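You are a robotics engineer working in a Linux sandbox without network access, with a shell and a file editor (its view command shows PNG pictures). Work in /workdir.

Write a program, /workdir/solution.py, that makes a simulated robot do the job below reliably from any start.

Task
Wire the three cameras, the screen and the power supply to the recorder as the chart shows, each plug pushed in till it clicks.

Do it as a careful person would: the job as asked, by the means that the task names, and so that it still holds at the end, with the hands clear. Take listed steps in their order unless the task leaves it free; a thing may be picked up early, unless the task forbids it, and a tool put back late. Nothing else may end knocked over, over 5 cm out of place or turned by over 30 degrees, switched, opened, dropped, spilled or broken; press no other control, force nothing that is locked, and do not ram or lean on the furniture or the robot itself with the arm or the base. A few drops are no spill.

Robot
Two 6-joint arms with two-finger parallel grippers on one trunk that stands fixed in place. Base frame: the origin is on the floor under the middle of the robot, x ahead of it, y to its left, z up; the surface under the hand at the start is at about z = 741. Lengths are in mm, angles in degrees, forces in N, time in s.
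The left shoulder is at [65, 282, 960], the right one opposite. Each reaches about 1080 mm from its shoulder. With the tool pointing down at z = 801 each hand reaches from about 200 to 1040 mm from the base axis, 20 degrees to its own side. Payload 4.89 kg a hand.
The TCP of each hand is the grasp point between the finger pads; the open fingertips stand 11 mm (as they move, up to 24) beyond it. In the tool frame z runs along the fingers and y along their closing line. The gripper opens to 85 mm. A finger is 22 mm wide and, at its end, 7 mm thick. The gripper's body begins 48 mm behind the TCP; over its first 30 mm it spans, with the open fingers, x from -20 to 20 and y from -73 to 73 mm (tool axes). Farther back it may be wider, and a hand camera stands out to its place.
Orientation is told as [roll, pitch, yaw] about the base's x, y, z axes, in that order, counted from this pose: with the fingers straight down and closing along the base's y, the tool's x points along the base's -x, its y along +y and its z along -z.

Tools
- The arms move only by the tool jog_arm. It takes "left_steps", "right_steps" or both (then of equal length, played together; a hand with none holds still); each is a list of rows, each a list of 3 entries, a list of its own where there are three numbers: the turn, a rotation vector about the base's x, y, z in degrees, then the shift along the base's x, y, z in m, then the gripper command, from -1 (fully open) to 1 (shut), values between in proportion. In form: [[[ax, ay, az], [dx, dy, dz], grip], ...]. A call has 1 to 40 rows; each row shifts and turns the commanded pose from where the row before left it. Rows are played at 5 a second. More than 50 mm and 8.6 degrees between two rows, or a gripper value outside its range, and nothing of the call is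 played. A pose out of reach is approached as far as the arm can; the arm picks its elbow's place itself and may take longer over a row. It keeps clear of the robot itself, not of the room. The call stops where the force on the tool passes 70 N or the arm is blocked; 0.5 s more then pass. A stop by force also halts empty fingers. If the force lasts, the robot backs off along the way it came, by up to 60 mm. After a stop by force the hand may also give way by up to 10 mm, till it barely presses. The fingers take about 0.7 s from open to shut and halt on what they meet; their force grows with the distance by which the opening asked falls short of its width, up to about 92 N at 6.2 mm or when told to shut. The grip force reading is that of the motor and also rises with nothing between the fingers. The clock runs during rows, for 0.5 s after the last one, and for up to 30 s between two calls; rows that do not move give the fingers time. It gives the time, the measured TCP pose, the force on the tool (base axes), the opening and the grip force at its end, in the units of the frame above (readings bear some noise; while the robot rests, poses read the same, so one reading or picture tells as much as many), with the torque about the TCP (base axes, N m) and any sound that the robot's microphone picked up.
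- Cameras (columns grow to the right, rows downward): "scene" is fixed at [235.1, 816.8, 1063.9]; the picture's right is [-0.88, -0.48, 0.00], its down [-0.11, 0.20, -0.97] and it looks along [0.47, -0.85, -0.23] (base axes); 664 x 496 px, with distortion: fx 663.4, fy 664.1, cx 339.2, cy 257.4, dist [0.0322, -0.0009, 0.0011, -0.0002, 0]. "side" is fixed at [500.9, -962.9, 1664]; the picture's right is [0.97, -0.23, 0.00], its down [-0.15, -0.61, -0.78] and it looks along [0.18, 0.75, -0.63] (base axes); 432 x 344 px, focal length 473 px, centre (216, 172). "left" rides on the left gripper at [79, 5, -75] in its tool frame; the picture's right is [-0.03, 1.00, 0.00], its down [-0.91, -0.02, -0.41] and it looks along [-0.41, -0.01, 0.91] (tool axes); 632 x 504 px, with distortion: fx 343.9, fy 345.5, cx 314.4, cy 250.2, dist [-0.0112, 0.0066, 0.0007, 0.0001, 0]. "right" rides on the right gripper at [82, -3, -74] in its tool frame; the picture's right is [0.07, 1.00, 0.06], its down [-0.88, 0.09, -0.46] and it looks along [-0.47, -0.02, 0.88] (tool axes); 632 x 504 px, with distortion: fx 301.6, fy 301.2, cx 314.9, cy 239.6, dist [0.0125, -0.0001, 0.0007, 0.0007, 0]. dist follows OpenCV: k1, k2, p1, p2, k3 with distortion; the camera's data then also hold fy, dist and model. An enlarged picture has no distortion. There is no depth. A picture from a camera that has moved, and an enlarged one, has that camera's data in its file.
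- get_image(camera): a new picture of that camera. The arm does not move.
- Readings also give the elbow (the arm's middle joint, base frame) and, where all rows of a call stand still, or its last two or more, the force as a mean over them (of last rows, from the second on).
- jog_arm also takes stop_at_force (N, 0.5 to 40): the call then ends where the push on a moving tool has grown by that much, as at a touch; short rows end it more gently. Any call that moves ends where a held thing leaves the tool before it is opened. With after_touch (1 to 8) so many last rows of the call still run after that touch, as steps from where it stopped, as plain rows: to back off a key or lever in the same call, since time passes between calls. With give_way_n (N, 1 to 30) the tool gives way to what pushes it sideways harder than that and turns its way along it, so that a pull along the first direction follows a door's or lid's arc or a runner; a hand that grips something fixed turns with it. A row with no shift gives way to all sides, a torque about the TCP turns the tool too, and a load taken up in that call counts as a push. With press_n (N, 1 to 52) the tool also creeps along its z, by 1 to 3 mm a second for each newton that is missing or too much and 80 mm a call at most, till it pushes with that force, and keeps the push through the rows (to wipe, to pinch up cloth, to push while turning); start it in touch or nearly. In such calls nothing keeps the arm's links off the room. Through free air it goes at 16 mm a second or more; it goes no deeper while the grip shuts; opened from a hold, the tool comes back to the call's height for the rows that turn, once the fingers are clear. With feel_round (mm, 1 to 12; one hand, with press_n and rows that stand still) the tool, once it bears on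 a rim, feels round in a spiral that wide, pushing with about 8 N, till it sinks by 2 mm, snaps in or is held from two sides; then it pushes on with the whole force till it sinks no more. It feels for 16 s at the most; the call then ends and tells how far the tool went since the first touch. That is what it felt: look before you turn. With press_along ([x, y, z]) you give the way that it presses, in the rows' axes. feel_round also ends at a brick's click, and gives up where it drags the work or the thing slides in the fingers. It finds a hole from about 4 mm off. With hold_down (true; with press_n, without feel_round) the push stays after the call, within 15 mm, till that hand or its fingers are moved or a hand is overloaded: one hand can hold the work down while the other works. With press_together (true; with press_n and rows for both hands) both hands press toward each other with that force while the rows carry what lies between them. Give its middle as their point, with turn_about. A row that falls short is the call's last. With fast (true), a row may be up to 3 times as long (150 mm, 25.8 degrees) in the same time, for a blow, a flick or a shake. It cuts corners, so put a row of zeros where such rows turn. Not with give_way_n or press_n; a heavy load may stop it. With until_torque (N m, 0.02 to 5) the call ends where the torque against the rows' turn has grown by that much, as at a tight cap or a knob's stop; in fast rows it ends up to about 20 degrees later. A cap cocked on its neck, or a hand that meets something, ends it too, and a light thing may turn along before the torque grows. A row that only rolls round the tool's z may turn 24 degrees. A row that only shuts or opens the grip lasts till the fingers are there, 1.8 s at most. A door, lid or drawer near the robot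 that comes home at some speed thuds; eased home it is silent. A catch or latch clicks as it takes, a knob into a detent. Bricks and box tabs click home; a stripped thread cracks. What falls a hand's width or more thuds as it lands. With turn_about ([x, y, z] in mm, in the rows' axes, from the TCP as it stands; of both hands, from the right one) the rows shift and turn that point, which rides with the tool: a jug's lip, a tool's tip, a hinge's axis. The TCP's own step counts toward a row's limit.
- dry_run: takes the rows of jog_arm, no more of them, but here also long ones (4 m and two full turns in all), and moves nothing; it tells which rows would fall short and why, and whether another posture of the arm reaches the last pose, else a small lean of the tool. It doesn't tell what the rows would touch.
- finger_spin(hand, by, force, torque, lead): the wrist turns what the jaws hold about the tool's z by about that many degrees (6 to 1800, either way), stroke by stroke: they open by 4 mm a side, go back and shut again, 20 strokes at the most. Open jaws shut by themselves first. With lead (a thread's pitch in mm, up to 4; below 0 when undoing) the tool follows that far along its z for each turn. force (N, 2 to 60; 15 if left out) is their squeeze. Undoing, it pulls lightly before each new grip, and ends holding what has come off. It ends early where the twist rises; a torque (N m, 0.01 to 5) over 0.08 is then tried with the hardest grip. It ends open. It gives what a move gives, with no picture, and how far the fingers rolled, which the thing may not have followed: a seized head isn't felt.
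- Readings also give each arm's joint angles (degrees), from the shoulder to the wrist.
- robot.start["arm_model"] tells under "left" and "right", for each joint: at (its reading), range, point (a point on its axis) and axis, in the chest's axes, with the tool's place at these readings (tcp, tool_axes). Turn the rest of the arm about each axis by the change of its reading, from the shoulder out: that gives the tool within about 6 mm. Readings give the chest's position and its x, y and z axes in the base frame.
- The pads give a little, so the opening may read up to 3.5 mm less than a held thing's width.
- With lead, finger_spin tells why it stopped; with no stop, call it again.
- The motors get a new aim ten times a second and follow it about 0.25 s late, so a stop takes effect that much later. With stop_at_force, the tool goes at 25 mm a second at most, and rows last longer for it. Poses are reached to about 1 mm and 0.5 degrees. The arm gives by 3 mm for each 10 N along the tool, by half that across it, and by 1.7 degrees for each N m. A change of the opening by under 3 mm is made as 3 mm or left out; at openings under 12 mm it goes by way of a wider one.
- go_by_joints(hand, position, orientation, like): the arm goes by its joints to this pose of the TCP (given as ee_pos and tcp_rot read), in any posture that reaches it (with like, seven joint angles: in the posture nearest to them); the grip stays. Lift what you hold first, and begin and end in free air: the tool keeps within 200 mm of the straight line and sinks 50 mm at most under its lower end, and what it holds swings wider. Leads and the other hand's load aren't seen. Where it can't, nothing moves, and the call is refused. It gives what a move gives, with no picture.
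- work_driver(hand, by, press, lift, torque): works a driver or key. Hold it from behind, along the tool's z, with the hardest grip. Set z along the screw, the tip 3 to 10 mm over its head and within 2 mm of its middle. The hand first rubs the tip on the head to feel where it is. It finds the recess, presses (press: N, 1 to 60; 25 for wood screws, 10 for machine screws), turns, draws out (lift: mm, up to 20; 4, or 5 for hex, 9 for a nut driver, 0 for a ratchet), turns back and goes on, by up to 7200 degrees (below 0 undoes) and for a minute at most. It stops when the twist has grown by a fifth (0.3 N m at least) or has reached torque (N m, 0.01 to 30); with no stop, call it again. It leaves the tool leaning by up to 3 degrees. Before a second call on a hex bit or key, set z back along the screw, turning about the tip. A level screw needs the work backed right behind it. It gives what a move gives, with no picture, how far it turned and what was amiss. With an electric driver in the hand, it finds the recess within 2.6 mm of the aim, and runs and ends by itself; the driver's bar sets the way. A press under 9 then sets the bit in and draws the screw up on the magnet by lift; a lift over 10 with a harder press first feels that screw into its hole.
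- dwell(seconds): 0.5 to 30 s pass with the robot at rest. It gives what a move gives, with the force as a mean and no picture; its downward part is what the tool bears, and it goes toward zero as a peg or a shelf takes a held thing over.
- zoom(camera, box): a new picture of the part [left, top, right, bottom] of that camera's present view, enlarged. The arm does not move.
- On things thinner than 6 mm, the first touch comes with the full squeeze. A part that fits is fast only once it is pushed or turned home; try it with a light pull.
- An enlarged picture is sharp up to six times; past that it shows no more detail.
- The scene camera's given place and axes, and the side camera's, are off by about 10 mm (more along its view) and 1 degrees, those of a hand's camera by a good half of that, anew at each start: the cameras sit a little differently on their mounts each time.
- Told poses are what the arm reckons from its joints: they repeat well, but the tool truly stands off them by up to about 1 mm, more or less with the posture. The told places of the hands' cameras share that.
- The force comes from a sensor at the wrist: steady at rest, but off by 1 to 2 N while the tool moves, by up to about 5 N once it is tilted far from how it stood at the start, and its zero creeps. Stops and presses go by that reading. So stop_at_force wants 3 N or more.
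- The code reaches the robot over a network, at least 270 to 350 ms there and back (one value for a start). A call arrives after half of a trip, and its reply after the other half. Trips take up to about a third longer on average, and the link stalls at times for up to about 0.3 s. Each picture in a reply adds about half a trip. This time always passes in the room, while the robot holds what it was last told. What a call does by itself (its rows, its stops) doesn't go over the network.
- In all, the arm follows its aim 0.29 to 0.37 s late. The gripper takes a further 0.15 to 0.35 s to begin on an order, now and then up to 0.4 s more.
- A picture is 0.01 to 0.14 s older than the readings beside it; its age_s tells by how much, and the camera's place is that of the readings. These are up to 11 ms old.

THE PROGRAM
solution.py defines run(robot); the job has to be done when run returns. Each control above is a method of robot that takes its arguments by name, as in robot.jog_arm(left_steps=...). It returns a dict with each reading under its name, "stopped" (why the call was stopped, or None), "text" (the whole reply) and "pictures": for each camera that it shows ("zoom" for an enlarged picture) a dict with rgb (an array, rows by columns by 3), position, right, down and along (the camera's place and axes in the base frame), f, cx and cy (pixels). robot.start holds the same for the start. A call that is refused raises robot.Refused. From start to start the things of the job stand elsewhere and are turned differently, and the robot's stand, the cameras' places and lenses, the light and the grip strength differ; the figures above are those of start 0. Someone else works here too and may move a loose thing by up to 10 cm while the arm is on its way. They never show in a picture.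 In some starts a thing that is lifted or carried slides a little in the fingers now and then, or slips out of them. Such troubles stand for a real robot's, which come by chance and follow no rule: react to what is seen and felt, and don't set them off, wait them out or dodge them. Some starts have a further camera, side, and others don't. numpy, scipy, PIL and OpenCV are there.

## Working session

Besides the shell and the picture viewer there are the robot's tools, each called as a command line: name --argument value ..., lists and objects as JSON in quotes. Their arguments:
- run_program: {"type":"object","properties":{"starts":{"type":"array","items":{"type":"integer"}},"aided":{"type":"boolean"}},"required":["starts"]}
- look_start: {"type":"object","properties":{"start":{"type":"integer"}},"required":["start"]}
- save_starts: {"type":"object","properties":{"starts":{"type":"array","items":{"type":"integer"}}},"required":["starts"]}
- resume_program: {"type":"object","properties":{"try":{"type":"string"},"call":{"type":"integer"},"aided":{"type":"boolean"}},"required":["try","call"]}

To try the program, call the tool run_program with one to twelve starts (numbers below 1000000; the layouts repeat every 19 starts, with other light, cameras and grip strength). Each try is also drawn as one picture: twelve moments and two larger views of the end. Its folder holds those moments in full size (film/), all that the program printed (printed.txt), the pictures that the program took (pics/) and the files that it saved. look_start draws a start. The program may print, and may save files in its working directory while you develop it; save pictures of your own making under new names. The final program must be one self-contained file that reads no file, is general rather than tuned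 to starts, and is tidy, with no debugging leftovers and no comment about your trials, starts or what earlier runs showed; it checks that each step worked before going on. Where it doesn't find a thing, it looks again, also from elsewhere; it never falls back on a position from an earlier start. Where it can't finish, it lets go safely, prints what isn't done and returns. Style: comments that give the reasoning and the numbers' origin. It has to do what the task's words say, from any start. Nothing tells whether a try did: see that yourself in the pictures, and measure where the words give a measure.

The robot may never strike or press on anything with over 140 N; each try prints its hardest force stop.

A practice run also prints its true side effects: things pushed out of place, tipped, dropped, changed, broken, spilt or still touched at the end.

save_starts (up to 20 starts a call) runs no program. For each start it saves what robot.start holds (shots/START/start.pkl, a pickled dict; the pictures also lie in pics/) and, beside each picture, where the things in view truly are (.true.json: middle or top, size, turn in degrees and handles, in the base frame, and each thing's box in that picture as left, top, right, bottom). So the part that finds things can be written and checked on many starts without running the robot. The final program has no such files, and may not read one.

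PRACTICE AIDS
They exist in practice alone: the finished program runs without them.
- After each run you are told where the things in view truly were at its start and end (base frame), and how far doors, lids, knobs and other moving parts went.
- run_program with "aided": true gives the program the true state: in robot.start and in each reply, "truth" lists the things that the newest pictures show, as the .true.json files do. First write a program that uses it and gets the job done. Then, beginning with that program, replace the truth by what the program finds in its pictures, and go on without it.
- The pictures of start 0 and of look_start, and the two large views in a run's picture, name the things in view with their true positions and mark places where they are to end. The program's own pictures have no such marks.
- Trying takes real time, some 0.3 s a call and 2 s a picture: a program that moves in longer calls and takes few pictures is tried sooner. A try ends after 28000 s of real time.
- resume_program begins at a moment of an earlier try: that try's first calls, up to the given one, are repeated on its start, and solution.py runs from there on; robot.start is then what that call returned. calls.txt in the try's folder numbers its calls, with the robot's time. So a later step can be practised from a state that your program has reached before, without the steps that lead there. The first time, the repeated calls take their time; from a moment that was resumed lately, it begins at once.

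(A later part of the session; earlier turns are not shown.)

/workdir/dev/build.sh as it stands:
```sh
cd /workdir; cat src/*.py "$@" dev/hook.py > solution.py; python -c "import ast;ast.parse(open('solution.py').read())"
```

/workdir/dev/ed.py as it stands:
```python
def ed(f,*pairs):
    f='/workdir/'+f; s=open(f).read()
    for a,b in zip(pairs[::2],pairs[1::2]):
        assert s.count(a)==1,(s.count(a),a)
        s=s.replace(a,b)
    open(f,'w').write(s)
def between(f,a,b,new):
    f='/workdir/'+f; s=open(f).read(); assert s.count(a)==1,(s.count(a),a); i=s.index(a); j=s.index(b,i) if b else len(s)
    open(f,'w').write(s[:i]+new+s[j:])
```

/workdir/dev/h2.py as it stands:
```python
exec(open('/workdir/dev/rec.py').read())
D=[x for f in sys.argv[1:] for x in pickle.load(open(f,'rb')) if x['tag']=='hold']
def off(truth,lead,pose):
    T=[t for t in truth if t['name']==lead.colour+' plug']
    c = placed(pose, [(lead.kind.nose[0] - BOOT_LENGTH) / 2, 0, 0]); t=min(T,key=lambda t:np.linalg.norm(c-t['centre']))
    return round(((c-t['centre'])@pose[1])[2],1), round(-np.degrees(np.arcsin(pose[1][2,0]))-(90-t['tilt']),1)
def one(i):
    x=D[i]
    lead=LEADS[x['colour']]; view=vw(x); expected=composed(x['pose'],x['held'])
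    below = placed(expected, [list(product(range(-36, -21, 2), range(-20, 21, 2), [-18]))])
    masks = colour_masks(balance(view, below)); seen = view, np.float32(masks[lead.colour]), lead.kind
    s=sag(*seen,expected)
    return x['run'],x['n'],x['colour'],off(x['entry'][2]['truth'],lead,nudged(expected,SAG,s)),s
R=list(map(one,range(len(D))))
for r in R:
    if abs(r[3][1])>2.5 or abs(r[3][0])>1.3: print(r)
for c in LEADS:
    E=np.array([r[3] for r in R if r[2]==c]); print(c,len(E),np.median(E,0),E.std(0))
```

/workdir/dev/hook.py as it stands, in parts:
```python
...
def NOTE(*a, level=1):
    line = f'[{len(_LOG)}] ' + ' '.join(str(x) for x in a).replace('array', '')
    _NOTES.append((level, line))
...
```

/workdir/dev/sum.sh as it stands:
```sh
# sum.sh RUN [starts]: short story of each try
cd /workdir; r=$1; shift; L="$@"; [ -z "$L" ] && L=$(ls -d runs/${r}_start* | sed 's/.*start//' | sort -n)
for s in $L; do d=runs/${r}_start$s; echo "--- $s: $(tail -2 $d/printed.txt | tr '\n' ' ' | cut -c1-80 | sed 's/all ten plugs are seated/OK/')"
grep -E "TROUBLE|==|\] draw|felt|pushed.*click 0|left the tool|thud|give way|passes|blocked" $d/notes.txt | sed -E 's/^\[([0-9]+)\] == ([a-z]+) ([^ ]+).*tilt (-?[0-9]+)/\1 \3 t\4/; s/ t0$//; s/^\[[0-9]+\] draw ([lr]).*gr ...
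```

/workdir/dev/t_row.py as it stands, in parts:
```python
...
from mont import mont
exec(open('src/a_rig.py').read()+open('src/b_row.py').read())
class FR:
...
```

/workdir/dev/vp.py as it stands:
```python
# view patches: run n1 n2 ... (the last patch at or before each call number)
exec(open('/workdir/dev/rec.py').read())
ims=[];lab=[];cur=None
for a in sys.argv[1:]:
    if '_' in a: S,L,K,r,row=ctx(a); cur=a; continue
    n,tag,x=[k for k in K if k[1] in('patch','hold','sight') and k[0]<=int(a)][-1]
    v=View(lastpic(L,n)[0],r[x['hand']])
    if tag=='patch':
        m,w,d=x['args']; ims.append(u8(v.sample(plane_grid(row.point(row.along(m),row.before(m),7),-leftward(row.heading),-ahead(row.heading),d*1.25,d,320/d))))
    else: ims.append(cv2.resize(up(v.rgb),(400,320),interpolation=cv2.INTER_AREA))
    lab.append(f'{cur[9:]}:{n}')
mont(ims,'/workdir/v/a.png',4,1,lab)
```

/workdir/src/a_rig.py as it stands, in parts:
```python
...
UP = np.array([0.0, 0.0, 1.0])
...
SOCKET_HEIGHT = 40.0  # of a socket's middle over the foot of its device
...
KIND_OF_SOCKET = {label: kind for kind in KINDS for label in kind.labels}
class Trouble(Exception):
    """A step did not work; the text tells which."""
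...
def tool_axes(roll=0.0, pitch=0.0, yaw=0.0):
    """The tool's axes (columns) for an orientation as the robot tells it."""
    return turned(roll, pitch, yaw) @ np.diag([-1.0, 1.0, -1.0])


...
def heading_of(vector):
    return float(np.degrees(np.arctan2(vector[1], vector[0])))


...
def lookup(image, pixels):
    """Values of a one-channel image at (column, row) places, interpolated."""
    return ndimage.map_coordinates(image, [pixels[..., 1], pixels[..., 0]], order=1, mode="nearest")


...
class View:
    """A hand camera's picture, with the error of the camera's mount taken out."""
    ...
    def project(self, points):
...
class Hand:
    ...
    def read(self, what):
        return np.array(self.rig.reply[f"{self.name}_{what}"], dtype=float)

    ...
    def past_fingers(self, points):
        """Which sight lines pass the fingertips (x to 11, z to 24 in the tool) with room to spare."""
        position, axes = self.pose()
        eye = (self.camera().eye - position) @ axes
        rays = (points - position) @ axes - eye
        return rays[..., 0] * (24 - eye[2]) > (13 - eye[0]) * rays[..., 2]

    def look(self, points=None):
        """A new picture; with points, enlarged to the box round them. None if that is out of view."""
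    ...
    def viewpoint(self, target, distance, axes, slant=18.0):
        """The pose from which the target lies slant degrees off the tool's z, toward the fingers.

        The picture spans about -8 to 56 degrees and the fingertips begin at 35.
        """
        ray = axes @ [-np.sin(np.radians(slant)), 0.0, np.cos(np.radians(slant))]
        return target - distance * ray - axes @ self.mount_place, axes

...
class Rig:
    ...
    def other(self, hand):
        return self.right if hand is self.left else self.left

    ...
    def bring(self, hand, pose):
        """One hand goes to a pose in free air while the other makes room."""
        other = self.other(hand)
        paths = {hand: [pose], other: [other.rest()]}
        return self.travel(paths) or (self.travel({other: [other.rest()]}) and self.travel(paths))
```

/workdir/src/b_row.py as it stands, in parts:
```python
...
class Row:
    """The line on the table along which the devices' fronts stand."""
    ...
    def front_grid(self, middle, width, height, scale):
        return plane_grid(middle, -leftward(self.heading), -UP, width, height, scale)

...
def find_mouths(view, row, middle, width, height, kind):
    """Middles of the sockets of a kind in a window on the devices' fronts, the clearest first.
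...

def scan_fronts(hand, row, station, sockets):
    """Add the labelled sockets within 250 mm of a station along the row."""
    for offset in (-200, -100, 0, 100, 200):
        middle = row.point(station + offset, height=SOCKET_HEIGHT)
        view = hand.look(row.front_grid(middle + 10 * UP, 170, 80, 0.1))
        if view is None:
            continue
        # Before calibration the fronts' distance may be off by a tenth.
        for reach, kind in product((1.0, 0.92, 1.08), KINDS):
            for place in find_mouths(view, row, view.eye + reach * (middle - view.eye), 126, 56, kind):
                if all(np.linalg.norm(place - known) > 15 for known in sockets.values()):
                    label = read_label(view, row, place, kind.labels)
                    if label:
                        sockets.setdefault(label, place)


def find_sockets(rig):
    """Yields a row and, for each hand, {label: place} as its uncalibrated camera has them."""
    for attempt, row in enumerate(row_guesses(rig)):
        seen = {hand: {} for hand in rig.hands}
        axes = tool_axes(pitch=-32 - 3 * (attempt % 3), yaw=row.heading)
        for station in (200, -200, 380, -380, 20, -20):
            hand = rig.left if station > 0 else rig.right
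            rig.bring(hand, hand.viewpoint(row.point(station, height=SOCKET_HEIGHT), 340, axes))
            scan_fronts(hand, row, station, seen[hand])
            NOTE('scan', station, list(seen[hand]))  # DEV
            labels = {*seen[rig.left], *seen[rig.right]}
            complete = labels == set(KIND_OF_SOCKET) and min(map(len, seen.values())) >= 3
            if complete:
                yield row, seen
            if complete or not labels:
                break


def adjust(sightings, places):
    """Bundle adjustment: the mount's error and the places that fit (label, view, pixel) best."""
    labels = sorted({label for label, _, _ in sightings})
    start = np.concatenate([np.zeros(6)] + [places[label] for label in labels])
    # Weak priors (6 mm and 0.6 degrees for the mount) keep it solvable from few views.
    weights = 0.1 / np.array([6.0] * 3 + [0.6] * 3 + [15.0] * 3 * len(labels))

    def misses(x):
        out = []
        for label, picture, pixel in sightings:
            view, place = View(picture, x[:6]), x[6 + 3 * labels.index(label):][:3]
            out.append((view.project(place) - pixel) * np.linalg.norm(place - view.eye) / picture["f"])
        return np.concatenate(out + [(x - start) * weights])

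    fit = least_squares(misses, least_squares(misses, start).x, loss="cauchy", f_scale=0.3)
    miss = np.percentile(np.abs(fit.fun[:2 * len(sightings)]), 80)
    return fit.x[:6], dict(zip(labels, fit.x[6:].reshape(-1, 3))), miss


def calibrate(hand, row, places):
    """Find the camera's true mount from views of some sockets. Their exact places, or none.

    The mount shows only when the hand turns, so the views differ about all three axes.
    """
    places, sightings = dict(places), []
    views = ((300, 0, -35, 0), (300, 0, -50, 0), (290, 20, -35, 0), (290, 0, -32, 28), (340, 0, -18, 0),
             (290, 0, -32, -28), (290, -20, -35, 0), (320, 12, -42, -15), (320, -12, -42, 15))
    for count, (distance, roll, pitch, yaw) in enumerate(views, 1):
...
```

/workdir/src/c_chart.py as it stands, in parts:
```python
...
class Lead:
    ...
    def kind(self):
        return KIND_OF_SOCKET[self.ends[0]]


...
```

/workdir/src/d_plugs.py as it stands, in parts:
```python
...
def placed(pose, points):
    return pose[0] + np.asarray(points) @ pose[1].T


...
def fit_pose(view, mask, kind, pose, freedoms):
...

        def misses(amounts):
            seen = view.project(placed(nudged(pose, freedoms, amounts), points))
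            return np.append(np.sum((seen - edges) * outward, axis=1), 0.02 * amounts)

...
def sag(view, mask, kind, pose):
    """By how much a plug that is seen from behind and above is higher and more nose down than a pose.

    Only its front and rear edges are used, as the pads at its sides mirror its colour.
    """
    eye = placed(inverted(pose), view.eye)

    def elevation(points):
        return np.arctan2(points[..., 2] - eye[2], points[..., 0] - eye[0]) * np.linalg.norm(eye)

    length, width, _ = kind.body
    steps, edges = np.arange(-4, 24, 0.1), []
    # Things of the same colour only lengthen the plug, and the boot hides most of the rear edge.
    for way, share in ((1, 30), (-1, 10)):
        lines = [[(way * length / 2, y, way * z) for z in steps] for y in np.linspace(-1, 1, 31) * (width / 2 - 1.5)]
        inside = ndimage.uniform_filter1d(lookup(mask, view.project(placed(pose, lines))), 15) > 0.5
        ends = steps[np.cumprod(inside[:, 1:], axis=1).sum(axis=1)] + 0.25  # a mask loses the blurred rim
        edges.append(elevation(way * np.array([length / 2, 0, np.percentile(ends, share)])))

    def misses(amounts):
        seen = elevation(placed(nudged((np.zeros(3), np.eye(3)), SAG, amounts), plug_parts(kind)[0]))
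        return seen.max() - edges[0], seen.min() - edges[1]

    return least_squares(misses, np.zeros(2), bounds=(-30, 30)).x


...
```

```bash
cd /workdir && python - <<'E'
exec(open('dev/ed.py').read())
between('src/d_plugs.py','''    length, width, _ = kind.body
    steps''','''    def misses(amounts):
        seen = elevation''','''    end, half = kind.body[0] / 2, kind.body[1] / 2 - 1.5
    steps, edges = np.arange(-4, 24, 0.1), []
    # The finger on the camera's side hides part of each edge, and the boot most of the rear one.
    # The boot and other things of the same colour only lengthen the plug, so short lines count.
    for way, hidden, share in ((1, 0.45, 30), (-1, 0.05, 10)):
        across = np.linspace(-half, max(half - hidden * abs(eye[1]), 2 - half), 31) * np.copysign(1, eye[1])
        lines = [[(way * end, y, way * z) for z in steps] for y in across]
        inside = ndimage.uniform_filter1d(lookup(mask, view.project(placed(pose, lines))), 15) > 0.5
        exits = steps[np.argmax(inside[:, :-1] & ~inside[:, 1:], axis=1)] + 0.25  # a mask loses the blurred rim
        exits[inside.all(axis=1)] = steps[-1]
        edges.append(elevation(way * np.array([end, 0, np.percentile(exits, share)])))

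''')
f='src/b_row.py'
ed(f,'''def scan_fronts(hand, row, station, sockets):
    """Add the labelled sockets within 250 mm of a station along the row."""''','''def scan_fronts(hand, row, station, sockets):
    """Add {label: (place, view)} of the sockets within 250 mm of a station along the row."""''',
'for known in sockets.values()','for known, _ in sockets.values()',
'sockets.setdefault(label, place)','sockets.setdefault(label, (place, view))',
'''for each hand, {label: place} as its uncalibrated camera has them."""''','''for each hand, the sockets that its camera has seen there."""''',
'''    labels = sorted({label for label, _, _ in sightings})
''','''    labels = list(places)
''',
'''    # Weak priors (6 mm and 0.6 degrees for the mount) keep it solvable from few views.
''','''    # Sightings are good to 0.1 mm. Weak priors keep it solvable from few views: the mount is
    # off by some 6 mm and 0.6 degrees, and the sockets are within 4 mm of one level line.
''',
'''        out = []
        for label, picture, pixel in sightings:
            view, place = View(picture, x[:6]), x[6 + 3 * labels.index(label):][:3]
            out.append((view.project(place) - pixel) * np.linalg.norm(place - view.eye) / picture["f"])
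        return np.concatenate(out + [(x - start) * weights])
''','''        spots = x[6:].reshape(-1, 3)
        deep, along, high = (spots - spots.mean(axis=0)).T
        out = []
        for label, picture, pixel in sightings:
            view, place = View(picture, x[:6]), spots[labels.index(label)]
            out.append((view.project(place) - pixel) * np.linalg.norm(place - view.eye) / picture["f"])
        off_line = np.append(high, deep - along * (deep @ along) / (along @ along))
        return np.concatenate(out + [(x - start) * weights, off_line * 0.1 / 4])
''')
between(f,'def calibrate(',None,'''def calibrate(hand, row, sockets):
    """Find the camera's true mount from views of some scanned sockets. The places that are now exact.

    The mount shows only when the hand turns, so the views differ about all three axes.
    """
    sightings = [(label, view.picture, view.project(place)) for label, (place, view) in sockets.items()]
    hand.mount_error, places, _ = adjust(sightings, {label: place for label, (place, _) in sockets.items()})
    views = ((300, 0, -35, 0), (300, 0, -50, 0), (290, 20, -35, 0), (290, 0, -32, 28), (340, 0, -18, 0),
             (290, 0, -32, -28), (290, -20, -35, 0), (320, 12, -42, -15), (320, -12, -42, 15))
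    for count, (distance, roll, pitch, yaw) in enumerate(views, 1):
        middle = (np.min(list(places.values()), axis=0) + np.max(list(places.values()), axis=0)) / 2
        axes = tool_axes(roll, pitch, row.heading + yaw)
        hand.rig.bring(hand, hand.viewpoint(middle, distance, axes, slant=min(52 + pitch, 22)))
        for label, place in places.items():
            window = (50, 40) if count < 4 else (32, 24)
            view = hand.look(row.front_grid(place, *window, 0.5)) if hand.past_fingers(place) else None
            found = find_mouths(view, row, place, *window, KIND_OF_SOCKET[label]) if view else []
            if found:
                nearest = min(found, key=lambda mouth: np.linalg.norm(mouth - place))
                sightings.append((label, view.picture, view.project(nearest)))
        hand.mount_error, places, miss = adjust(sightings, places)
        sure = {label: place for label, place in places.items() if sum(label == seen[0] for seen in sightings) > 3}
        NOTE('calib', hand.name, count, hand.mount_error.round(2), round(miss, 3), [sum(label == sighting[0] for sighting in sightings) for label in places])  # DEV
        if miss < 0.4 and (count >= 7 and len(sure) == len(places) or count == len(views) and len(sure) >= 3):
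            return sure
    hand.mount_error = np.zeros(6)
    return {}


def measure_row(rig):
    """The row with all its sockets, good to a fraction of a millimetre."""
    sockets = {}
    for row, seen in find_sockets(rig):
        for hand in (rig.right, rig.left):
            # The seven on its own side fit into a hand's picture.
            own = sorted(seen[hand].items(), key=lambda socket: -hand.side * socket[1][0][1])
            own = own[:7] + [socket for socket in own[7:] if socket[0] not in seen[rig.other(hand)]]
            sockets.update(calibrate(hand, row, dict(own)))
        if len(sockets) == len(KIND_OF_SOCKET) and all(hand.mount_error.any() for hand in rig.hands):
            places = np.array(list(sockets.values()))
            slope = np.polyfit(places[:, 1], places[:, 0], 1)[0]
            return Row(places.mean(axis=0) - SOCKET_HEIGHT * UP, heading_of([1.0, -slope]), sockets)
    raise Trouble("the devices' sockets were not all found")
''')
E
python dev/h2.py v/H10.pkl v/H11.pkl | grep -v "010_start9" | cut -c1-100; sed -n '/^class Row/,/^def mouth_outline/p' src/b_row.py
```

```text
('011_start1', 852, 'red', (1.7, -1.4), array([ -2.64, -16.7 ]))
('011_start1', 917, 'red', (1.5, -1.2), array([ -2.66, -17.63]))
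('011_start1', 1066, 'red', (0.3, -3.9), array([  3.28, -15.88]))
('011_start1', 1083, 'red', (1.2, 2.9), array([ -0.72, -26.74]))
('011_start1', 1136, 'red', (-0.6, -4.2), array([  2.62, -16.54]))
('011_start1', 1240, 'red', (-0.3, -3.1), array([  3.  , -15.38]))
('011_start1', 1383, 'red', (0.1, -3.6), array([  2.84, -15.42]))
('011_start1', 1485, 'red', (-0.5, -3.3), array([  2.94, -15.44]))
black 28 [0.3 0.7] [0.48 0.48]
red 58 [-0.2 -0.9] [0.69 2.48]
yellow 28 [ 0.15 -0.45] [0.46 0.48]
blue 29 [ 0.  -0.1] [0.38 0.55]
green 28 [ 0.25 -0.1 ] [0.49 0.61]
class Row:
    """The line on the table along which the devices' fronts stand."""
    foot: np.ndarray  # a point of it, near the middle of the row
    heading: float    # the way that the plugs go in
    sockets: dict = None  # {label: middle of its mouth}

    def before(self, points):
        """How far points lie in front of the devices."""
        return (self.foot - points) @ ahead(self.heading)

    def along(self, points):
        return (points - self.foot) @ leftward(self.heading)

    def point(self, along, before=0.0, height=0.0):
        return self.foot + along * leftward(self.heading) - before * ahead(self.heading) + height * UP

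    def front_grid(self, middle, width, height, scale):
        return plane_grid(middle, -leftward(self.heading), -UP, width, height, scale)

    def over_table(self, points):
        """The strip in which leads can lie: the table ends 335 mm before the row and 640 to each side."""
        before = self.before(points)
        return (before > -50) & (before < 345) & (np.abs(self.along(points)) < 640)

    def in_device(self, points):
        """Whether points lie within 3 mm of a device.

        The cases are 72 mm tall and reach 36 to each side of a socket (the screen's foot 50);
        the cameras' heads and the screen rise to 220, from 25 mm behind the fronts on.
        """
        along, before, height = self.along(points), self.before(points), points[..., 2] - self.foot[2]
        beside = np.min([np.abs(along - self.along(place)) - (50 if label == "SCREEN" else 36)
                         for label, place in self.sockets.items()], axis=0)
        return np.where(height < 75, (beside < 3) & (before < 3), (beside < 60) & (before < -22) & (height < 223))


def foot_lines(view, grid, seen, scale):
    """(length, Row) of straight edges where bright table ends at a deep dark block."""
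    grey = cv2.medianBlur(view.sample(grid).mean(axis=2).astype(np.uint8), 5).astype(np.float32) + 5
    # The grid's rows run away from the robot. The recorder and the screen's foot are at
    # most half as bright as the table, and unlike a black plug they stay dark for 80 mm.
    gap, depth = int(6 * scale), int(80 * scale)
    behind = np.median([np.roll(np.where(seen, grey, 255), -k, axis=0) for k in range(gap, depth)], axis=0)
    front = np.roll(np.where(seen, grey, 0), gap, axis=0)
    fall = -np.gradient(grey, axis=0)
    edge = np.maximum(behind, np.roll(grey, -gap, axis=0)) < 0.7 * front
    edge &= fall == ndimage.maximum_filter1d(fall, 4 * gap, axis=0)
    edge[:gap] = edge[-depth:] = False
    points, lines = grid[edge], []
    while len(points) > 100 * scale and len(lines) < 3:
        best = []
        for heading in np.arange(-35.0, 35.0, 0.5):
            reach = points @ ahead(heading)
            near = np.abs(reach[:, None] - reach[None, :]) < 3
            best = max(best, near[near.sum(axis=1).argmax()], key=np.sum)
        if best.sum() < 100 * scale:
            break
        slope = np.polyfit(points[best, 1], points[best, 0], 1)[0]
        lines.append((best.sum() / scale, Row(points[best].mean(axis=0), heading_of([1.0, -slope]))))
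        points = points[~best]
    return lines


def row_guesses(rig):
    """Likely rows as seen from above, the best first, from one viewpoint after another."""
    scale = 0.5
    grid = plane_grid(np.array([830.0, 0.0, TABLE_HEIGHT]), leftward(0), ahead(0), 1400, 700, scale)
    for x, y, z in ((580, 170, 1130), (680, 260, 1180), (540, 220, 1200)):
        rig.travel({hand: [(np.array([x, y * hand.side, z], float), tool_axes(pitch=-24))] for hand in rig.hands})
        lines = []
        for hand in rig.hands:
            view = hand.look()
            lines += foot_lines(view, grid, view.shows(grid) & hand.past_fingers(grid), scale)
        # The table's far edge can look the same, so a line loses weight the farther back it lies.
        NOTE('lines', [(n, r.foot.round(), round(r.heading, 1)) for n, r in lines])  # DEV
        for _, row in sorted(lines, key=lambda line: line[1].foot[0] - line[0])[:2]:
            yield row


def mouth_outline(kind):
```

```bash
cd /workdir && sh dev/build.sh; rm -f v/D10.pkl v/D11.pkl; df -h /workdir | tail -1
```

```text
/dev/vda        252G  5.7G   76G   7% /
```

run_program --starts '[1,57,41,49,50,51,53,55,56,42]' --aided true

```text
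start 1: the program ran to its end; ended at 718 s after 461 calls; force stops 0; side effects: none; picture: runs/012_start1/film.png
truly, at the start (base frame, mm): red lead middle [690.0, 415.0, 747.0]; red plug middle [828.0, 429.0, 751.0], turned -111.0 degrees; red plug middle [772.0, 281.0, 751.0], turned -144.0 degrees; black lead middle [708.0, 168.0, 748.0]; black plug middle [831.0, 115.0, 751.0], turned -134.0 degrees; black plug middle [784.0, 70.0, 751.0], turned -122.0 degrees; yellow lead middle [636.0, 79.0, 749.0]; yellow plug middle [733.0, -7.0, 752.0], turned -149.0 degrees; yellow plug middle [691.0, -44.0, 752.0], turned -148.0 degrees; blue lead middle [601.0, -237.0, 748.0]; blue plug middle [710.0, -159.0, 752.0], turned -64.0 degrees; blue plug middle [730.0, -215.0, 752.0], turned -69.0 degrees; green lead middle [550.0, -352.0, 748.0]; green plug middle [661.0, -332.0, 752.0], turned -102.0 degrees; green plug middle [690.0, -386.0, 752.0], turned -91.0 degrees
truly, at the end (base frame, mm): red lead middle [743.0, 217.0, 763.0]; red plug middle [869.0, 332.0, 784.0], turned -95.0 degrees; red plug middle [845.0, 78.0, 785.0], turned -96.0 degrees; black lead middle [731.0, 88.0, 761.0]; black plug middle [856.0, 192.0, 784.0], turned -95.0 degrees; black plug middle [840.0, 30.0, 784.0], turned -96.0 degrees; yellow lead middle [711.0, -85.0, 763.0]; yellow plug middle [837.0, -24.0, 784.0], turned -96.0 degrees; yellow plug middle [818.0, -210.0, 784.0], turned -97.0 degrees; blue lead middle [695.0, -203.0, 759.0]; blue plug middle [826.0, -129.0, 784.0], turned -95.0 degrees; blue plug middle [810.0, -295.0, 784.0], turned -96.0 degrees; green lead middle [705.0, -228.0, 764.0]; green plug middle [830.0, -94.0, 784.0], turned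 -95.0 degrees; green plug middle [802.0, -380.0, 784.0], turned -96.0 degrees
all ten plugs are seated
real 1118 cpu 55

start 57: the program ran to its end; ended at 799 s after 483 calls; force stops 0; side effects: none; picture: runs/012_start57/film.png
truly, at the start (base frame, mm): red lead middle [600.0, 266.0, 746.0]; red plug middle [596.0, 379.0, 747.0], turned -36.0 degrees; red plug middle [755.0, 347.0, 747.0], turned -66.0 degrees; black lead middle [641.0, 250.0, 744.0]; black plug middle [777.0, 268.0, 747.0], turned -93.0 degrees; black plug middle [752.0, 176.0, 747.0], turned -116.0 degrees; yellow lead middle [634.0, 7.0, 746.0]; yellow plug middle [685.0, 117.0, 749.0], turned -38.0 degrees; yellow plug middle [778.0, 39.0, 748.0], turned -78.0 degrees; blue lead middle [671.0, -7.0, 745.0]; blue plug middle [781.0, -94.0, 748.0], turned -131.0 degrees; blue plug middle [749.0, -91.0, 748.0], turned -126.0 degrees; green lead middle [670.0, -231.0, 744.0]; green plug middle [795.0, -153.0, 748.0], turned -67.0 degrees; green plug middle [801.0, -300.0, 748.0], turned -98.0 degrees
truly, at the end (base frame, mm): red lead middle [669.0, 308.0, 760.0]; red plug middle [774.0, 441.0, 781.0], turned -85.0 degrees; red plug middle [794.0, 187.0, 781.0], turned -86.0 degrees; black lead middle [668.0, 215.0, 757.0]; black plug middle [785.0, 302.0, 781.0], turned -86.0 degrees; black plug middle [797.0, 139.0, 781.0], turned -86.0 degrees; yellow lead middle [690.0, -18.0, 757.0]; yellow plug middle [803.0, 84.0, 781.0], turned -86.0 degrees; yellow plug middle [817.0, -102.0, 781.0], turned -86.0 degrees; blue lead middle [706.0, -130.0, 758.0]; blue plug middle [811.0, -20.0, 781.0], turned -85.0 degrees; blue plug middle [823.0, -186.0, 781.0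], turned -86.0 degrees; green lead middle [709.0, -138.0, 759.0]; green plug middle [808.0, 15.0, 781.0], turned -86.0 degrees; green plug middle [830.0, -271.0, 781.0], turned -86.0 degrees
all ten plugs are seated
real 1206 cpu 62

start 41: the program ran to its end; ended at 726 s after 459 calls; force stops 0; side effects: none; picture: runs/012_start41/film.png
truly, at the start (base frame, mm): red lead middle [620.0, 224.0, 749.0]; red plug middle [699.0, 296.0, 752.0], turned -75.0 degrees; red plug middle [767.0, 258.0, 752.0], turned -74.0 degrees; black lead middle [662.0, 48.0, 749.0]; black plug middle [793.0, 8.0, 752.0], turned -134.0 degrees; black plug middle [756.0, -12.0, 752.0], turned -118.0 degrees; yellow lead middle [695.0, -92.0, 749.0]; yellow plug middle [799.0, -73.0, 753.0], turned -98.0 degrees; yellow plug middle [843.0, -100.0, 753.0], turned -90.0 degrees; blue lead middle [691.0, -336.0, 749.0]; blue plug middle [797.0, -286.0, 753.0], turned -90.0 degrees; blue plug middle [838.0, -353.0, 753.0], turned -82.0 degrees; green lead middle [616.0, -423.0, 750.0]; green plug middle [723.0, -345.0, 753.0], turned -100.0 degrees; green plug middle [762.0, -490.0, 753.0], turned -90.0 degrees
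truly, at the end (base frame, mm): red lead middle [765.0, 157.0, 765.0]; red plug middle [883.0, 281.0, 786.0], turned -91.0 degrees; red plug middle [877.0, 26.0, 786.0], turned -91.0 degrees; black lead middle [757.0, 42.0, 762.0]; black plug middle [880.0, 141.0, 786.0], turned -91.0 degrees; black plug middle [876.0, -22.0, 786.0], turned -91.0 degrees; yellow lead middle [751.0, -164.0, 764.0]; yellow plug middle [877.0, -77.0, 786.0], turned -91.0 degrees; yellow plug middle [873.0, -264.0, 786.0], turned -91.0 degrees; blue lead middle [749.0, -273.0, 762.0]; blue plug middle [875.0, -182.0, 786.0], turned -91.0 degrees; blue plug middle [871.0, -349.0, 786.0], turned -91.0 degrees; green lead middle [761.0, -293.0, 767.0]; green plug middle [875.0, -147.0, 786.0], turned -91.0 degrees; green plug middle [869.0, -434.0, 786.0], turned -91.0 degrees
all ten plugs are seated
real 1035 cpu 53

start 49: the program ran to its end; ended at 745 s after 455 calls; force stops 0; side effects: none; picture: runs/012_start49/film.png
truly, at the start (base frame, mm): red lead middle [581.0, 499.0, 749.0]; red plug middle [689.0, 427.0, 753.0], turned -154.0 degrees; red plug middle [640.0, 393.0, 753.0], turned -124.0 degrees; black lead middle [615.0, 246.0, 749.0]; black plug middle [726.0, 186.0, 753.0], turned -165.0 degrees; black plug middle [669.0, 121.0, 753.0], turned -150.0 degrees; yellow lead middle [549.0, 18.0, 749.0]; yellow plug middle [689.0, 48.0, 754.0], turned -84.0 degrees; yellow plug middle [657.0, -75.0, 754.0], turned -119.0 degrees; blue lead middle [460.0, -124.0, 749.0]; blue plug middle [557.0, -86.0, 754.0], turned -96.0 degrees; blue plug middle [601.0, -109.0, 754.0], turned -64.0 degrees; green lead middle [496.0, -271.0, 749.0]; green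 plug middle [638.0, -256.0, 754.0], turned -106.0 degrees; green plug middle [605.0, -344.0, 754.0], turned -104.0 degrees
truly, at the end (base frame, mm): red lead middle [639.0, 285.0, 764.0]; red plug middle [763.0, 405.0, 786.0], turned -95.0 degrees; red plug middle [742.0, 151.0, 786.0], turned -95.0 degrees; black lead middle [622.0, 175.0, 763.0]; black plug middle [751.0, 265.0, 786.0], turned -95.0 degrees; black plug middle [738.0, 103.0, 786.0], turned -95.0 degrees; yellow lead middle [605.0, -29.0, 763.0]; yellow plug middle [735.0, 48.0, 786.0], turned -95.0 degrees; yellow plug middle [719.0, -138.0, 786.0], turned -95.0 degrees; blue lead middle [596.0, -128.0, 763.0]; blue plug middle [726.0, -56.0, 786.0], turned -95.0 degrees; blue plug middle [712.0, -223.0, 786.0], turned -95.0 degrees; green lead middle [606.0, -159.0, 767.0]; green plug middle [729.0, -21.0, 786.0], turned -95.0 degrees; green plug middle [705.0, -307.0, 786.0], turned -95.0 degrees
all ten plugs are seated
real 1057 cpu 55

start 50: the program ran to its end; ended at 753 s after 454 calls; force stops 0; side effects: none; picture: runs/012_start50/film.png
truly, at the start (base frame, mm): red lead middle [627.0, 80.0, 742.0]; red plug middle [639.0, 211.0, 744.0], turned -17.0 degrees; red plug middle [764.0, 146.0, 743.0], turned -45.0 degrees; black lead middle [621.0, 40.0, 741.0]; black plug middle [770.0, -16.0, 743.0], turned -99.0 degrees; black plug middle [676.0, -43.0, 743.0], turned -130.0 degrees; yellow lead middle [630.0, -102.0, 740.0]; yellow plug middle [773.0, -87.0, 744.0], turned -96.0 degrees; yellow plug middle [735.0, -188.0, 744.0], turned -116.0 degrees; blue lead middle [571.0, -277.0, 740.0]; blue plug middle [712.0, -272.0, 744.0], turned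 -118.0 degrees; blue plug middle [674.0, -359.0, 744.0], turned -121.0 degrees; green lead middle [553.0, -444.0, 740.0]; green plug middle [689.0, -491.0, 744.0], turned -111.0 degrees; green plug middle [630.0, -536.0, 744.0], turned -125.0 degrees
truly, at the end (base frame, mm): red lead middle [713.0, 103.0, 753.0]; red plug middle [835.0, 214.0, 777.0], turned -94.0 degrees; red plug middle [814.0, -40.0, 777.0], turned -95.0 degrees; black lead middle [694.0, 4.0, 754.0]; black plug middle [824.0, 75.0, 776.0], turned -95.0 degrees; black plug middle [810.0, -87.0, 777.0], turned -95.0 degrees; yellow lead middle [676.0, -222.0, 755.0]; yellow plug middle [807.0, -142.0, 777.0], turned -95.0 degrees; yellow plug middle [791.0, -328.0, 777.0], turned -95.0 degrees; blue lead middle [666.0, -325.0, 753.0]; blue plug middle [798.0, -247.0, 777.0], turned -95.0 degrees; blue plug middle [784.0, -413.0, 777.0], turned -96.0 degrees; green lead middle [678.0, -347.0, 758.0]; green plug middle [801.0, -212.0, 777.0], turned -95.0 degrees; green plug middle [776.0, -498.0, 777.0], turned -95.0 degrees
all ten plugs are seated
real 1126 cpu 59

start 51: the program ran to its end; ended at 748 s after 446 calls; force stops 0; side effects: none; picture: runs/012_start51/film.png
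truly, at the start (base frame, mm): red lead middle [660.0, 268.0, 747.0]; red plug middle [797.0, 207.0, 751.0], turned -125.0 degrees; red plug middle [725.0, 197.0, 751.0], turned -114.0 degrees; black lead middle [708.0, 68.0, 747.0]; black plug middle [839.0, 134.0, 751.0], turned -69.0 degrees; black plug middle [816.0, 77.0, 751.0], turned -71.0 degrees; yellow lead middle [649.0, -80.0, 747.0]; yellow plug middle [779.0, -13.0, 752.0], turned -75.0 degrees; yellow plug middle [776.0, -139.0, 752.0], turned -104.0 degrees; blue lead middle [596.0, -267.0, 747.0]; blue plug middle [727.0, -195.0, 752.0], turned -81.0 degrees; blue plug middle [713.0, -304.0, 752.0], turned -49.0 degrees; green lead middle [517.0, -470.0, 746.0]; green plug middle [613.0, -384.0, 752.0], turned -52.0 degrees; green plug middle [646.0, -444.0, 752.0], turned -43.0 degrees
truly, at the end (base frame, mm): red lead middle [753.0, 134.0, 763.0]; red plug middle [878.0, 253.0, 784.0], turned -94.0 degrees; red plug middle [857.0, -1.0, 784.0], turned -95.0 degrees; black lead middle [736.0, 45.0, 762.0]; black plug middle [866.0, 113.0, 784.0], turned -93.0 degrees; black plug middle [852.0, -48.0, 785.0], turned -96.0 degrees; yellow lead middle [719.0, -184.0, 763.0]; yellow plug middle [850.0, -103.0, 784.0], turned -95.0 degrees; yellow plug middle [835.0, -289.0, 785.0], turned -95.0 degrees; blue lead middle [714.0, -262.0, 761.0]; blue plug middle [842.0, -208.0, 784.0], turned -95.0 degrees; blue plug middle [828.0, -374.0, 784.0], turned -95.0 degrees; green lead middle [722.0, -304.0, 765.0]; green plug middle [845.0, -173.0, 785.0], turned -95.0 degrees; green plug middle [821.0, -459.0, 785.0], turned -95.0 degrees
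all ten plugs are seated
real 1044 cpu 52

start 53: the program ran to its end; ended at 805 s after 510 calls; force stops 0; side effects: none; picture: runs/012_start53/film.png
truly, at the start (base frame, mm): red lead middle [754.0, 350.0, 740.0]; red plug middle [845.0, 458.0, 744.0], turned -41.0 degrees; red plug middle [898.0, 323.0, 744.0], turned -83.0 degrees; black lead middle [758.0, 197.0, 740.0]; black plug middle [884.0, 197.0, 744.0], turned -116.0 degrees; black plug middle [872.0, 126.0, 744.0], turned -102.0 degrees; yellow lead middle [724.0, -12.0, 740.0]; yellow plug middle [848.0, 8.0, 745.0], turned -101.0 degrees; yellow plug middle [850.0, -86.0, 745.0], turned -101.0 degrees; blue lead middle [720.0, -171.0, 740.0]; blue plug middle [828.0, -113.0, 745.0], turned -78.0 degrees; blue plug middle [865.0, -216.0, 745.0], turned -109.0 degrees; green lead middle [724.0, -349.0, 740.0]; green plug middle [787.0, -274.0, 745.0], turned -45.0 degrees; green plug middle [852.0, -263.0, 745.0], turned -56.0 degrees
truly, at the end (base frame, mm): red lead middle [785.0, 254.0, 756.0]; red plug middle [906.0, 372.0, 777.0], turned -92.0 degrees; red plug middle [893.0, 118.0, 777.0], turned -93.0 degrees; black lead middle [772.0, 160.0, 754.0]; black plug middle [899.0, 233.0, 777.0], turned -93.0 degrees; black plug middle [891.0, 70.0, 777.0], turned -93.0 degrees; yellow lead middle [762.0, -67.0, 754.0]; yellow plug middle [890.0, 15.0, 777.0], turned -93.0 degrees; yellow plug middle [880.0, -172.0, 777.0], turned -93.0 degrees; blue lead middle [754.0, -173.0, 754.0]; blue plug middle [884.0, -91.0, 777.0], turned -91.0 degrees; blue plug middle [876.0, -257.0, 777.0], turned -93.0 degrees; green lead middle [767.0, -195.0, 758.0]; green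 plug middle [886.0, -55.0, 777.0], turned -93.0 degrees; green plug middle [871.0, -342.0, 777.0], turned -93.0 degrees
all ten plugs are seated
real 1189 cpu 62

start 55: the program ran to its end; ended at 1507 s after 929 calls; force stops 0; side effects: none; picture: runs/012_start55/film.png
truly, at the start (base frame, mm): red lead middle [586.0, 239.0, 752.0]; red plug middle [701.0, 281.0, 756.0], turned -75.0 degrees; red plug middle [715.0, 253.0, 756.0], turned -75.0 degrees; black lead middle [656.0, 142.0, 752.0]; black plug middle [792.0, 181.0, 756.0], turned -92.0 degrees; black plug middle [772.0, 82.0, 756.0], turned -107.0 degrees; yellow lead middle [629.0, -37.0, 752.0]; yellow plug middle [745.0, 3.0, 757.0], turned -89.0 degrees; yellow plug middle [770.0, -90.0, 757.0], turned -97.0 degrees; blue lead middle [622.0, -252.0, 753.0]; blue plug middle [761.0, -213.0, 757.0], turned -77.0 degrees; blue plug middle [738.0, -278.0, 757.0], turned -93.0 degrees; green lead middle [562.0, -349.0, 754.0]; green plug middle [673.0, -347.0, 758.0], turned -99.0 degrees; green plug middle [695.0, -414.0, 757.0], turned -111.0 degrees
truly, at the end (base frame, mm): red lead middle [707.0, 238.0, 769.0]; red plug middle [830.0, 357.0, 790.0], turned -93.0 degrees; red plug middle [814.0, 102.0, 790.0], turned -93.0 degrees; black lead middle [692.0, 143.0, 767.0]; black plug middle [820.0, 216.0, 790.0], turned -90.0 degrees; black plug middle [810.0, 56.0, 790.0], turned -97.0 degrees; yellow lead middle [681.0, -80.0, 768.0]; yellow plug middle [810.0, -1.0, 789.0], turned -93.0 degrees; yellow plug middle [798.0, -187.0, 789.0], turned -94.0 degrees; blue lead middle [674.0, -179.0, 772.0]; blue plug middle [802.0, -106.0, 789.0], turned -91.0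 degrees; blue plug middle [793.0, -272.0, 789.0], turned -93.0 degrees; green lead middle [649.0, -274.0, 765.0]; green plug middle [734.0, -254.0, 765.0], turned -123.0 degrees; green plug middle [787.0, -356.0, 789.0], turned -95.0 degrees
yellow lead: something is in the fingers' way
green lead: the plug did not go into 3
green lead: the plug did not go into 3
green lead: the plug did not go into 3
black lead: the plug did not go into SCREEN
green lead: the plug did not go into 3
green lead: the plug is not where it was seen
green lead: the plug is not where it was seen
green lead: the plug is not where it was seen
green lead: the plug did not go into 3
green lead: the plug is not where it was seen
green lead: the plug is not where it was seen
green lead: the plug is not where it was seen
green lead: the plug is not where it was seen
green lead: the plug is not where it was seen
green lead: the plug is not where it was seen
green lead: the plug is not where it was seen
green lead: the plug is not where it was seen
green lead: the plug is not where it was seen
green lead: the plug is not where it was seen
green lead: the plug is not where it was seen
green lead: the plug is not where it was seen
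green lead: the plug did not go into 3
not plugged in: 3
real 2460 cpu 132

start 56: the program ran to its end; ended at 1124 s after 670 calls; force stops 0; side effects: none; picture: runs/012_start56/film.png
truly, at the start (base frame, mm): red lead middle [598.0, 419.0, 745.0]; red plug middle [716.0, 342.0, 749.0], turned -146.0 degrees; red plug middle [656.0, 323.0, 749.0], turned -118.0 degrees; black lead middle [536.0, 305.0, 745.0]; black plug middle [629.0, 286.0, 749.0], turned -130.0 degrees; black plug middle [670.0, 237.0, 749.0], turned -104.0 degrees; yellow lead middle [553.0, 111.0, 745.0]; yellow plug middle [649.0, 152.0, 750.0], turned -96.0 degrees; yellow plug middle [705.0, 111.0, 750.0], turned -78.0 degrees; blue lead middle [539.0, -85.0, 745.0]; blue plug middle [613.0, 12.0, 750.0], turned -63.0 degrees; blue plug middle [687.0, -56.0, 750.0], turned -66.0 degrees; green lead middle [552.0, -232.0, 745.0]; green plug middle [713.0, -175.0, 750.0], turned -84.0 degrees; green plug middle [635.0, -297.0, 750.0], turned -67.0 degrees
truly, at the end (base frame, mm): red lead middle [601.0, 320.0, 760.0]; red plug middle [710.0, 452.0, 782.0], turned -87.0 degrees; red plug middle [722.0, 198.0, 783.0], turned -87.0 degrees; black lead middle [598.0, 218.0, 760.0]; black plug middle [716.0, 313.0, 782.0], turned -87.0 degrees; black plug middle [724.0, 150.0, 782.0], turned -87.0 degrees; yellow lead middle [609.0, -5.0, 760.0]; yellow plug middle [729.0, 95.0, 782.0], turned -87.0 degrees; yellow plug middle [738.0, -91.0, 782.0], turned -87.0 degrees; blue lead middle [613.0, -97.0, 758.0]; blue plug middle [734.0, -10.0, 782.0], turned -87.0 degrees; blue plug middle [741.0, -176.0, 782.0], turned -89.0 degrees; green lead middle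 [628.0, -121.0, 762.0]; green plug middle [732.0, 25.0, 783.0], turned -87.0 degrees; green plug middle [746.0, -261.0, 782.0], turned -88.0 degrees
green lead: the plug is not where it was seen
green lead: the plug is not where it was seen
green lead: the plug is not where it was seen
green lead: the plug is not where it was seen
green lead: the plug is not where it was seen
green lead: neither the plug nor its cord can be reached
green lead: the plug is not where it was seen
green lead: neither the plug nor its cord can be reached
green lead: the plug is not where it was seen
green lead: the plug is not where it was seen
all ten plugs are seated
real 1457 cpu 83

start 42: the program ran to its end; ended at 993 s after 587 calls; force stops 0; side effects: none; picture: runs/012_start42/film.png
truly, at the start (base frame, mm): red lead middle [631.0, 381.0, 751.0]; red plug middle [757.0, 454.0, 755.0], turned -85.0 degrees; red plug middle [762.0, 325.0, 755.0], turned -87.0 degrees; black lead middle [605.0, 202.0, 753.0]; black plug middle [693.0, 241.0, 755.0], turned -94.0 degrees; black plug middle [764.0, 181.0, 755.0], turned -99.0 degrees; yellow lead middle [603.0, 135.0, 752.0]; yellow plug middle [743.0, 131.0, 756.0], turned -116.0 degrees; yellow plug middle [703.0, 65.0, 756.0], turned -76.0 degrees; blue lead middle [534.0, -134.0, 751.0]; blue plug middle [657.0, -78.0, 756.0], turned -69.0 degrees; blue plug middle [649.0, -104.0, 756.0], turned -58.0 degrees; green lead middle [666.0, -326.0, 752.0]; green plug middle [787.0, -228.0, 756.0], turned -42.0 degrees; green plug middle [750.0, -288.0, 756.0], turned -48.0 degrees
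truly, at the end (base frame, mm): red lead middle [664.0, 366.0, 767.0]; red plug middle [776.0, 493.0, 788.0], turned -88.0 degrees; red plug middle [782.0, 238.0, 789.0], turned -89.0 degrees; black lead middle [658.0, 267.0, 766.0]; black plug middle [779.0, 353.0, 788.0], turned -88.0 degrees; black plug middle [783.0, 190.0, 788.0], turned -89.0 degrees; yellow lead middle [666.0, 53.0, 766.0]; yellow plug middle [787.0, 135.0, 788.0], turned -88.0 degrees; yellow plug middle [791.0, -52.0, 788.0], turned -89.0 degrees; blue lead middle [667.0, -55.0, 764.0]; blue plug middle [789.0, 30.0, 789.0], turned -89.0 degrees; blue plug middle [793.0, -137.0, 788.0], turned -89.0 degrees; green lead middle [714.0, -76.0, 787.0]; green plug middle [788.0, 65.0, 789.0], turned -88.0 degrees; green plug middle [795.0, -222.0, 789.0], turned 91.0 degrees
all ten plugs are seated
real 1327 cpu 65
```

```bash
cd /workdir && sh dev/sum.sh 012 42 55 56 | sed 's/the plug is not where it was seen/moved/g; s/the plug did not go into/fail/g'; for s in 1 57 41 49 50 51 53; do grep -m1 "==" runs/012_start$s/notes.txt | cut -c1-6; done | tr '\n' ' '; grep -E "^\[(2[3-9].|3...?)\] (==|width|hold)" runs/012_start42/notes.txt | grep -A40 "== green" | head -22 | cut -c1-130
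```

```text
--- 42: OK real 1327 cpu 65 
125 TILL,DRAW-37,141 TILL,170 4,200 1,229 DOOR,259 STOCK,287 3,DRAW-52,303 3,DRAW-5,318 3,DRAW-5,333 3,363 VIDEO,390 SCREEN,417 POWER,446 12,DRAW-41,462 12,515 STOCK,
--- 55: not plugged in: 3 real 2460 cpu 132 
125 TILL,154 4,184 1,215 DOOR,DRAW-5,! something is in the fingers' way,227 DOOR,DRAW-37,[232] left the tool,[233] left the tool,244 DOOR,273 STOCK,302 3,! fail 3,319 3,DRAW-37,334 3,! fail 3,351 3 t13,! fail 3,368 3,DRAW-5,384 SCREEN,! fail SCREEN,401 SCREEN t-12,[413] felt [1.5 0.3 0.3] [-9.3 4.5 -9.1],[426] pushed [-56.5 8.2 0.4] click 0,442 VIDEO,[454] felt [2.8 0.8 0.3] [-1.7 0.7 0.7],472 POWER,DRAW-37,[477] left the tool,489 POWER,516 12,566 3,! fail 3,583 3 t12,DRAW-5,599 3,DRAW-37,! moved,! moved,! moved,673 3,! fail 3,691 3 t17,DRAW-5,! moved,! moved,! moved,! moved,! moved,! moved,! moved,! moved,! moved,! moved,! moved,! moved,888 3,DRAW-58,[893] left the tool,[894] left the tool,905 3,! fail 3,
--- 56: OK real 1457 cpu 83 
126 4,157 TILL,186 1,217 DOOR,DRAW-68,234 DOOR,265 STOCK,! moved,! moved,! moved,! moved,! moved,355 SCREEN,382 VIDEO,409 POWER,DRAW-81,425 POWER,452 12,DRAW-37,468 12,521 3,! neither the plug nor its cord can be reached,! moved,546 3,! neither the plug nor its cord can be reached,! moved,! moved,597 3,DRAW-37,613 3,
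[134]  [125]  [127]  [127]  [125]  [127]  [134]  [259] == green STOCK right [ 747. -288.  756.] 42 off [-0.6, 1.4, -0.4, 0.0, 0.0, -0.5] crowd False clear True tilt 0
[263] width 17.3 short [ 1.   1.3 -0.5]
[265] hold [ 0.3 -0.5] fit [-0.5, 0.4, -0.3, -14.7, 15.0, 0.4]
[287] == green 3 right [ 747. -240.  756.] 1 off [-1.0, 0.3, -0.4, 0.0, 0.0, -0.1] crowd True clear True tilt 0
[303] == green 3 right [ 755. -180.  756.] -4 off [-1.3, 0.2, -0.4, 0.0, 0.0, 0.6] crowd False clear False tilt 0
[318] == green 3 right [ 748. -236.  756.] -15 off [-1.5, 0.1, -0.4, 0.0, 0.0, 0.8] crowd False clear False tilt 0
[333] == green 3 right [ 710. -237.  756.] -6 off [-1.5, 0.4, -0.4, 0.0, 0.0, 0.5] crowd False clear True tilt 0
[337] width 17.3 short [1.6 1.  0.4]
[339] hold [0.9 0.4] fit [-1.0, -0.2, 0.7, -15.5, 15.0, -0.4]
[363] == black VIDEO left [713. 191. 755.] 4 off [-0.6, -0.0, -0.4, 0.0, 0.0, 0.2] crowd False clear True tilt 0
[367] width 21.1 short [-1.3 -1.  -0.5]
[369] hold [0.9 1.3] fit [-0.3, 0.1, 0.1, -15.8, 15.0, 0.4]
[390] == black SCREEN left [701. 244. 755.] 1 off [-0.4, -0.8, -0.4, 0.0, 0.0, -0.6] crowd False clear True tilt 0
[394] width 20.7 short [-1.4 -1.  -0.5]
[396] hold [1. 1.] fit [-0.7, -0.2, 0.6, -15.5, 15.0, -0.6]
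```

```bash
cd /workdir && cat > dev/f.sh <<'E'
cd /workdir; awk -v a=$2 -v b=$3 '{n=substr($1,2,length($1)-2)+0; if(n>=a&&n<=b) print}' runs/$1/notes${5:-}.txt | grep -v -E "\] (mouth|dry)" | sed "s/   jog [0-9.]* (//; s/'//g; s/, /,/g; s/stopped in row [0-9]* ([a-z]* hand)//" | cut -c1-${4:-150}
E
sh dev/f.sh 012_start42 340 353 110; sh dev/f.sh 012_start42 500 535 110; echo; sh dev/f.sh 012_start55 302 357 120 | grep -E "==|hold|width|guard"; python dev/vp.py 012_start55 273 302 308 334 368 673 012_start56 265 294 521 012_start42 333 515 521
```

```text
[344] entered [ 5.5 -0.4  0.4] [-2.2 -2.8  1.4]
[352] pushed [-23.6  -5.7   3.7] click 1
[501] in socket 3 0.84 [ 0.6 -0.5  0. ]
[505] in socket STOCK 0.0 [-12.2  -1.7   0. ]
[508] in socket STOCK 0.0 [-12.5  -1.9   0. ]
[515] == green STOCK right [652. -58. 756.] -75 off [-0.2,-0.4,-1.4,0.0,1.0,-179.2] crowd False clear True til
[519] width 17.3 short [-0.9  2.4 -0.5]
[521] hold [1.4 1.1] fit [-0.5,-0.0,0.2,-16.2,17.0,-179.6]
[526] entered [ 5.3 -0.1  0.5] [-2.1  0.8  1. ]
[534] pushed [-25.   -1.2   3.3] click 1

[302] == green 3 right [ 693. -337.  758.] -36 off [0.4,-0.3,0.5,0.0,1.0,0.4] crowd False clear True tilt 0
[306] width 16.7 short [-0.4  0.1 -1.6]
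[308] hold [-0.2 -0.2] fit [0.3,0.3,0.6,-14.9,15.0,0.0]
[319] == green 3 right [ 702. -343.  758.] -62 off [1.0,0.9,-3.5,0.0,18.0,-2.9] crowd True clear True tilt 0
[322]r,[682.8,-312.8,773.6],[-0.2,0.2,-46.9],F,[-0.2,-1.0,0.7],w,16.5) [: guard]
[324] cord width 0.8 83.8
[334] == green 3 right [ 719. -325.  758.] -46 off [1.0,0.8,-4.5,0.0,20.0,-0.8] crowd False clear True tilt 0
[338] width 17.3 short [ 0.6 -0.4 -0.1]
[340] hold [ 3.7 18.8] fit [2.3,0.5,0.6,-33.8,34.0,0.0]
[351] == green 3 right [ 721. -320.  758.] -65 off [1.6,1.5,-5.5,0.0,24.0,-5.1] crowd False clear True tilt 13
[355] width 16.7 short [ 0.6 -0.9 -0.7]
[357] hold [1.4 8.7] fit [2.7,0.2,-0.0,-23.5,25.0,-0.1]
```

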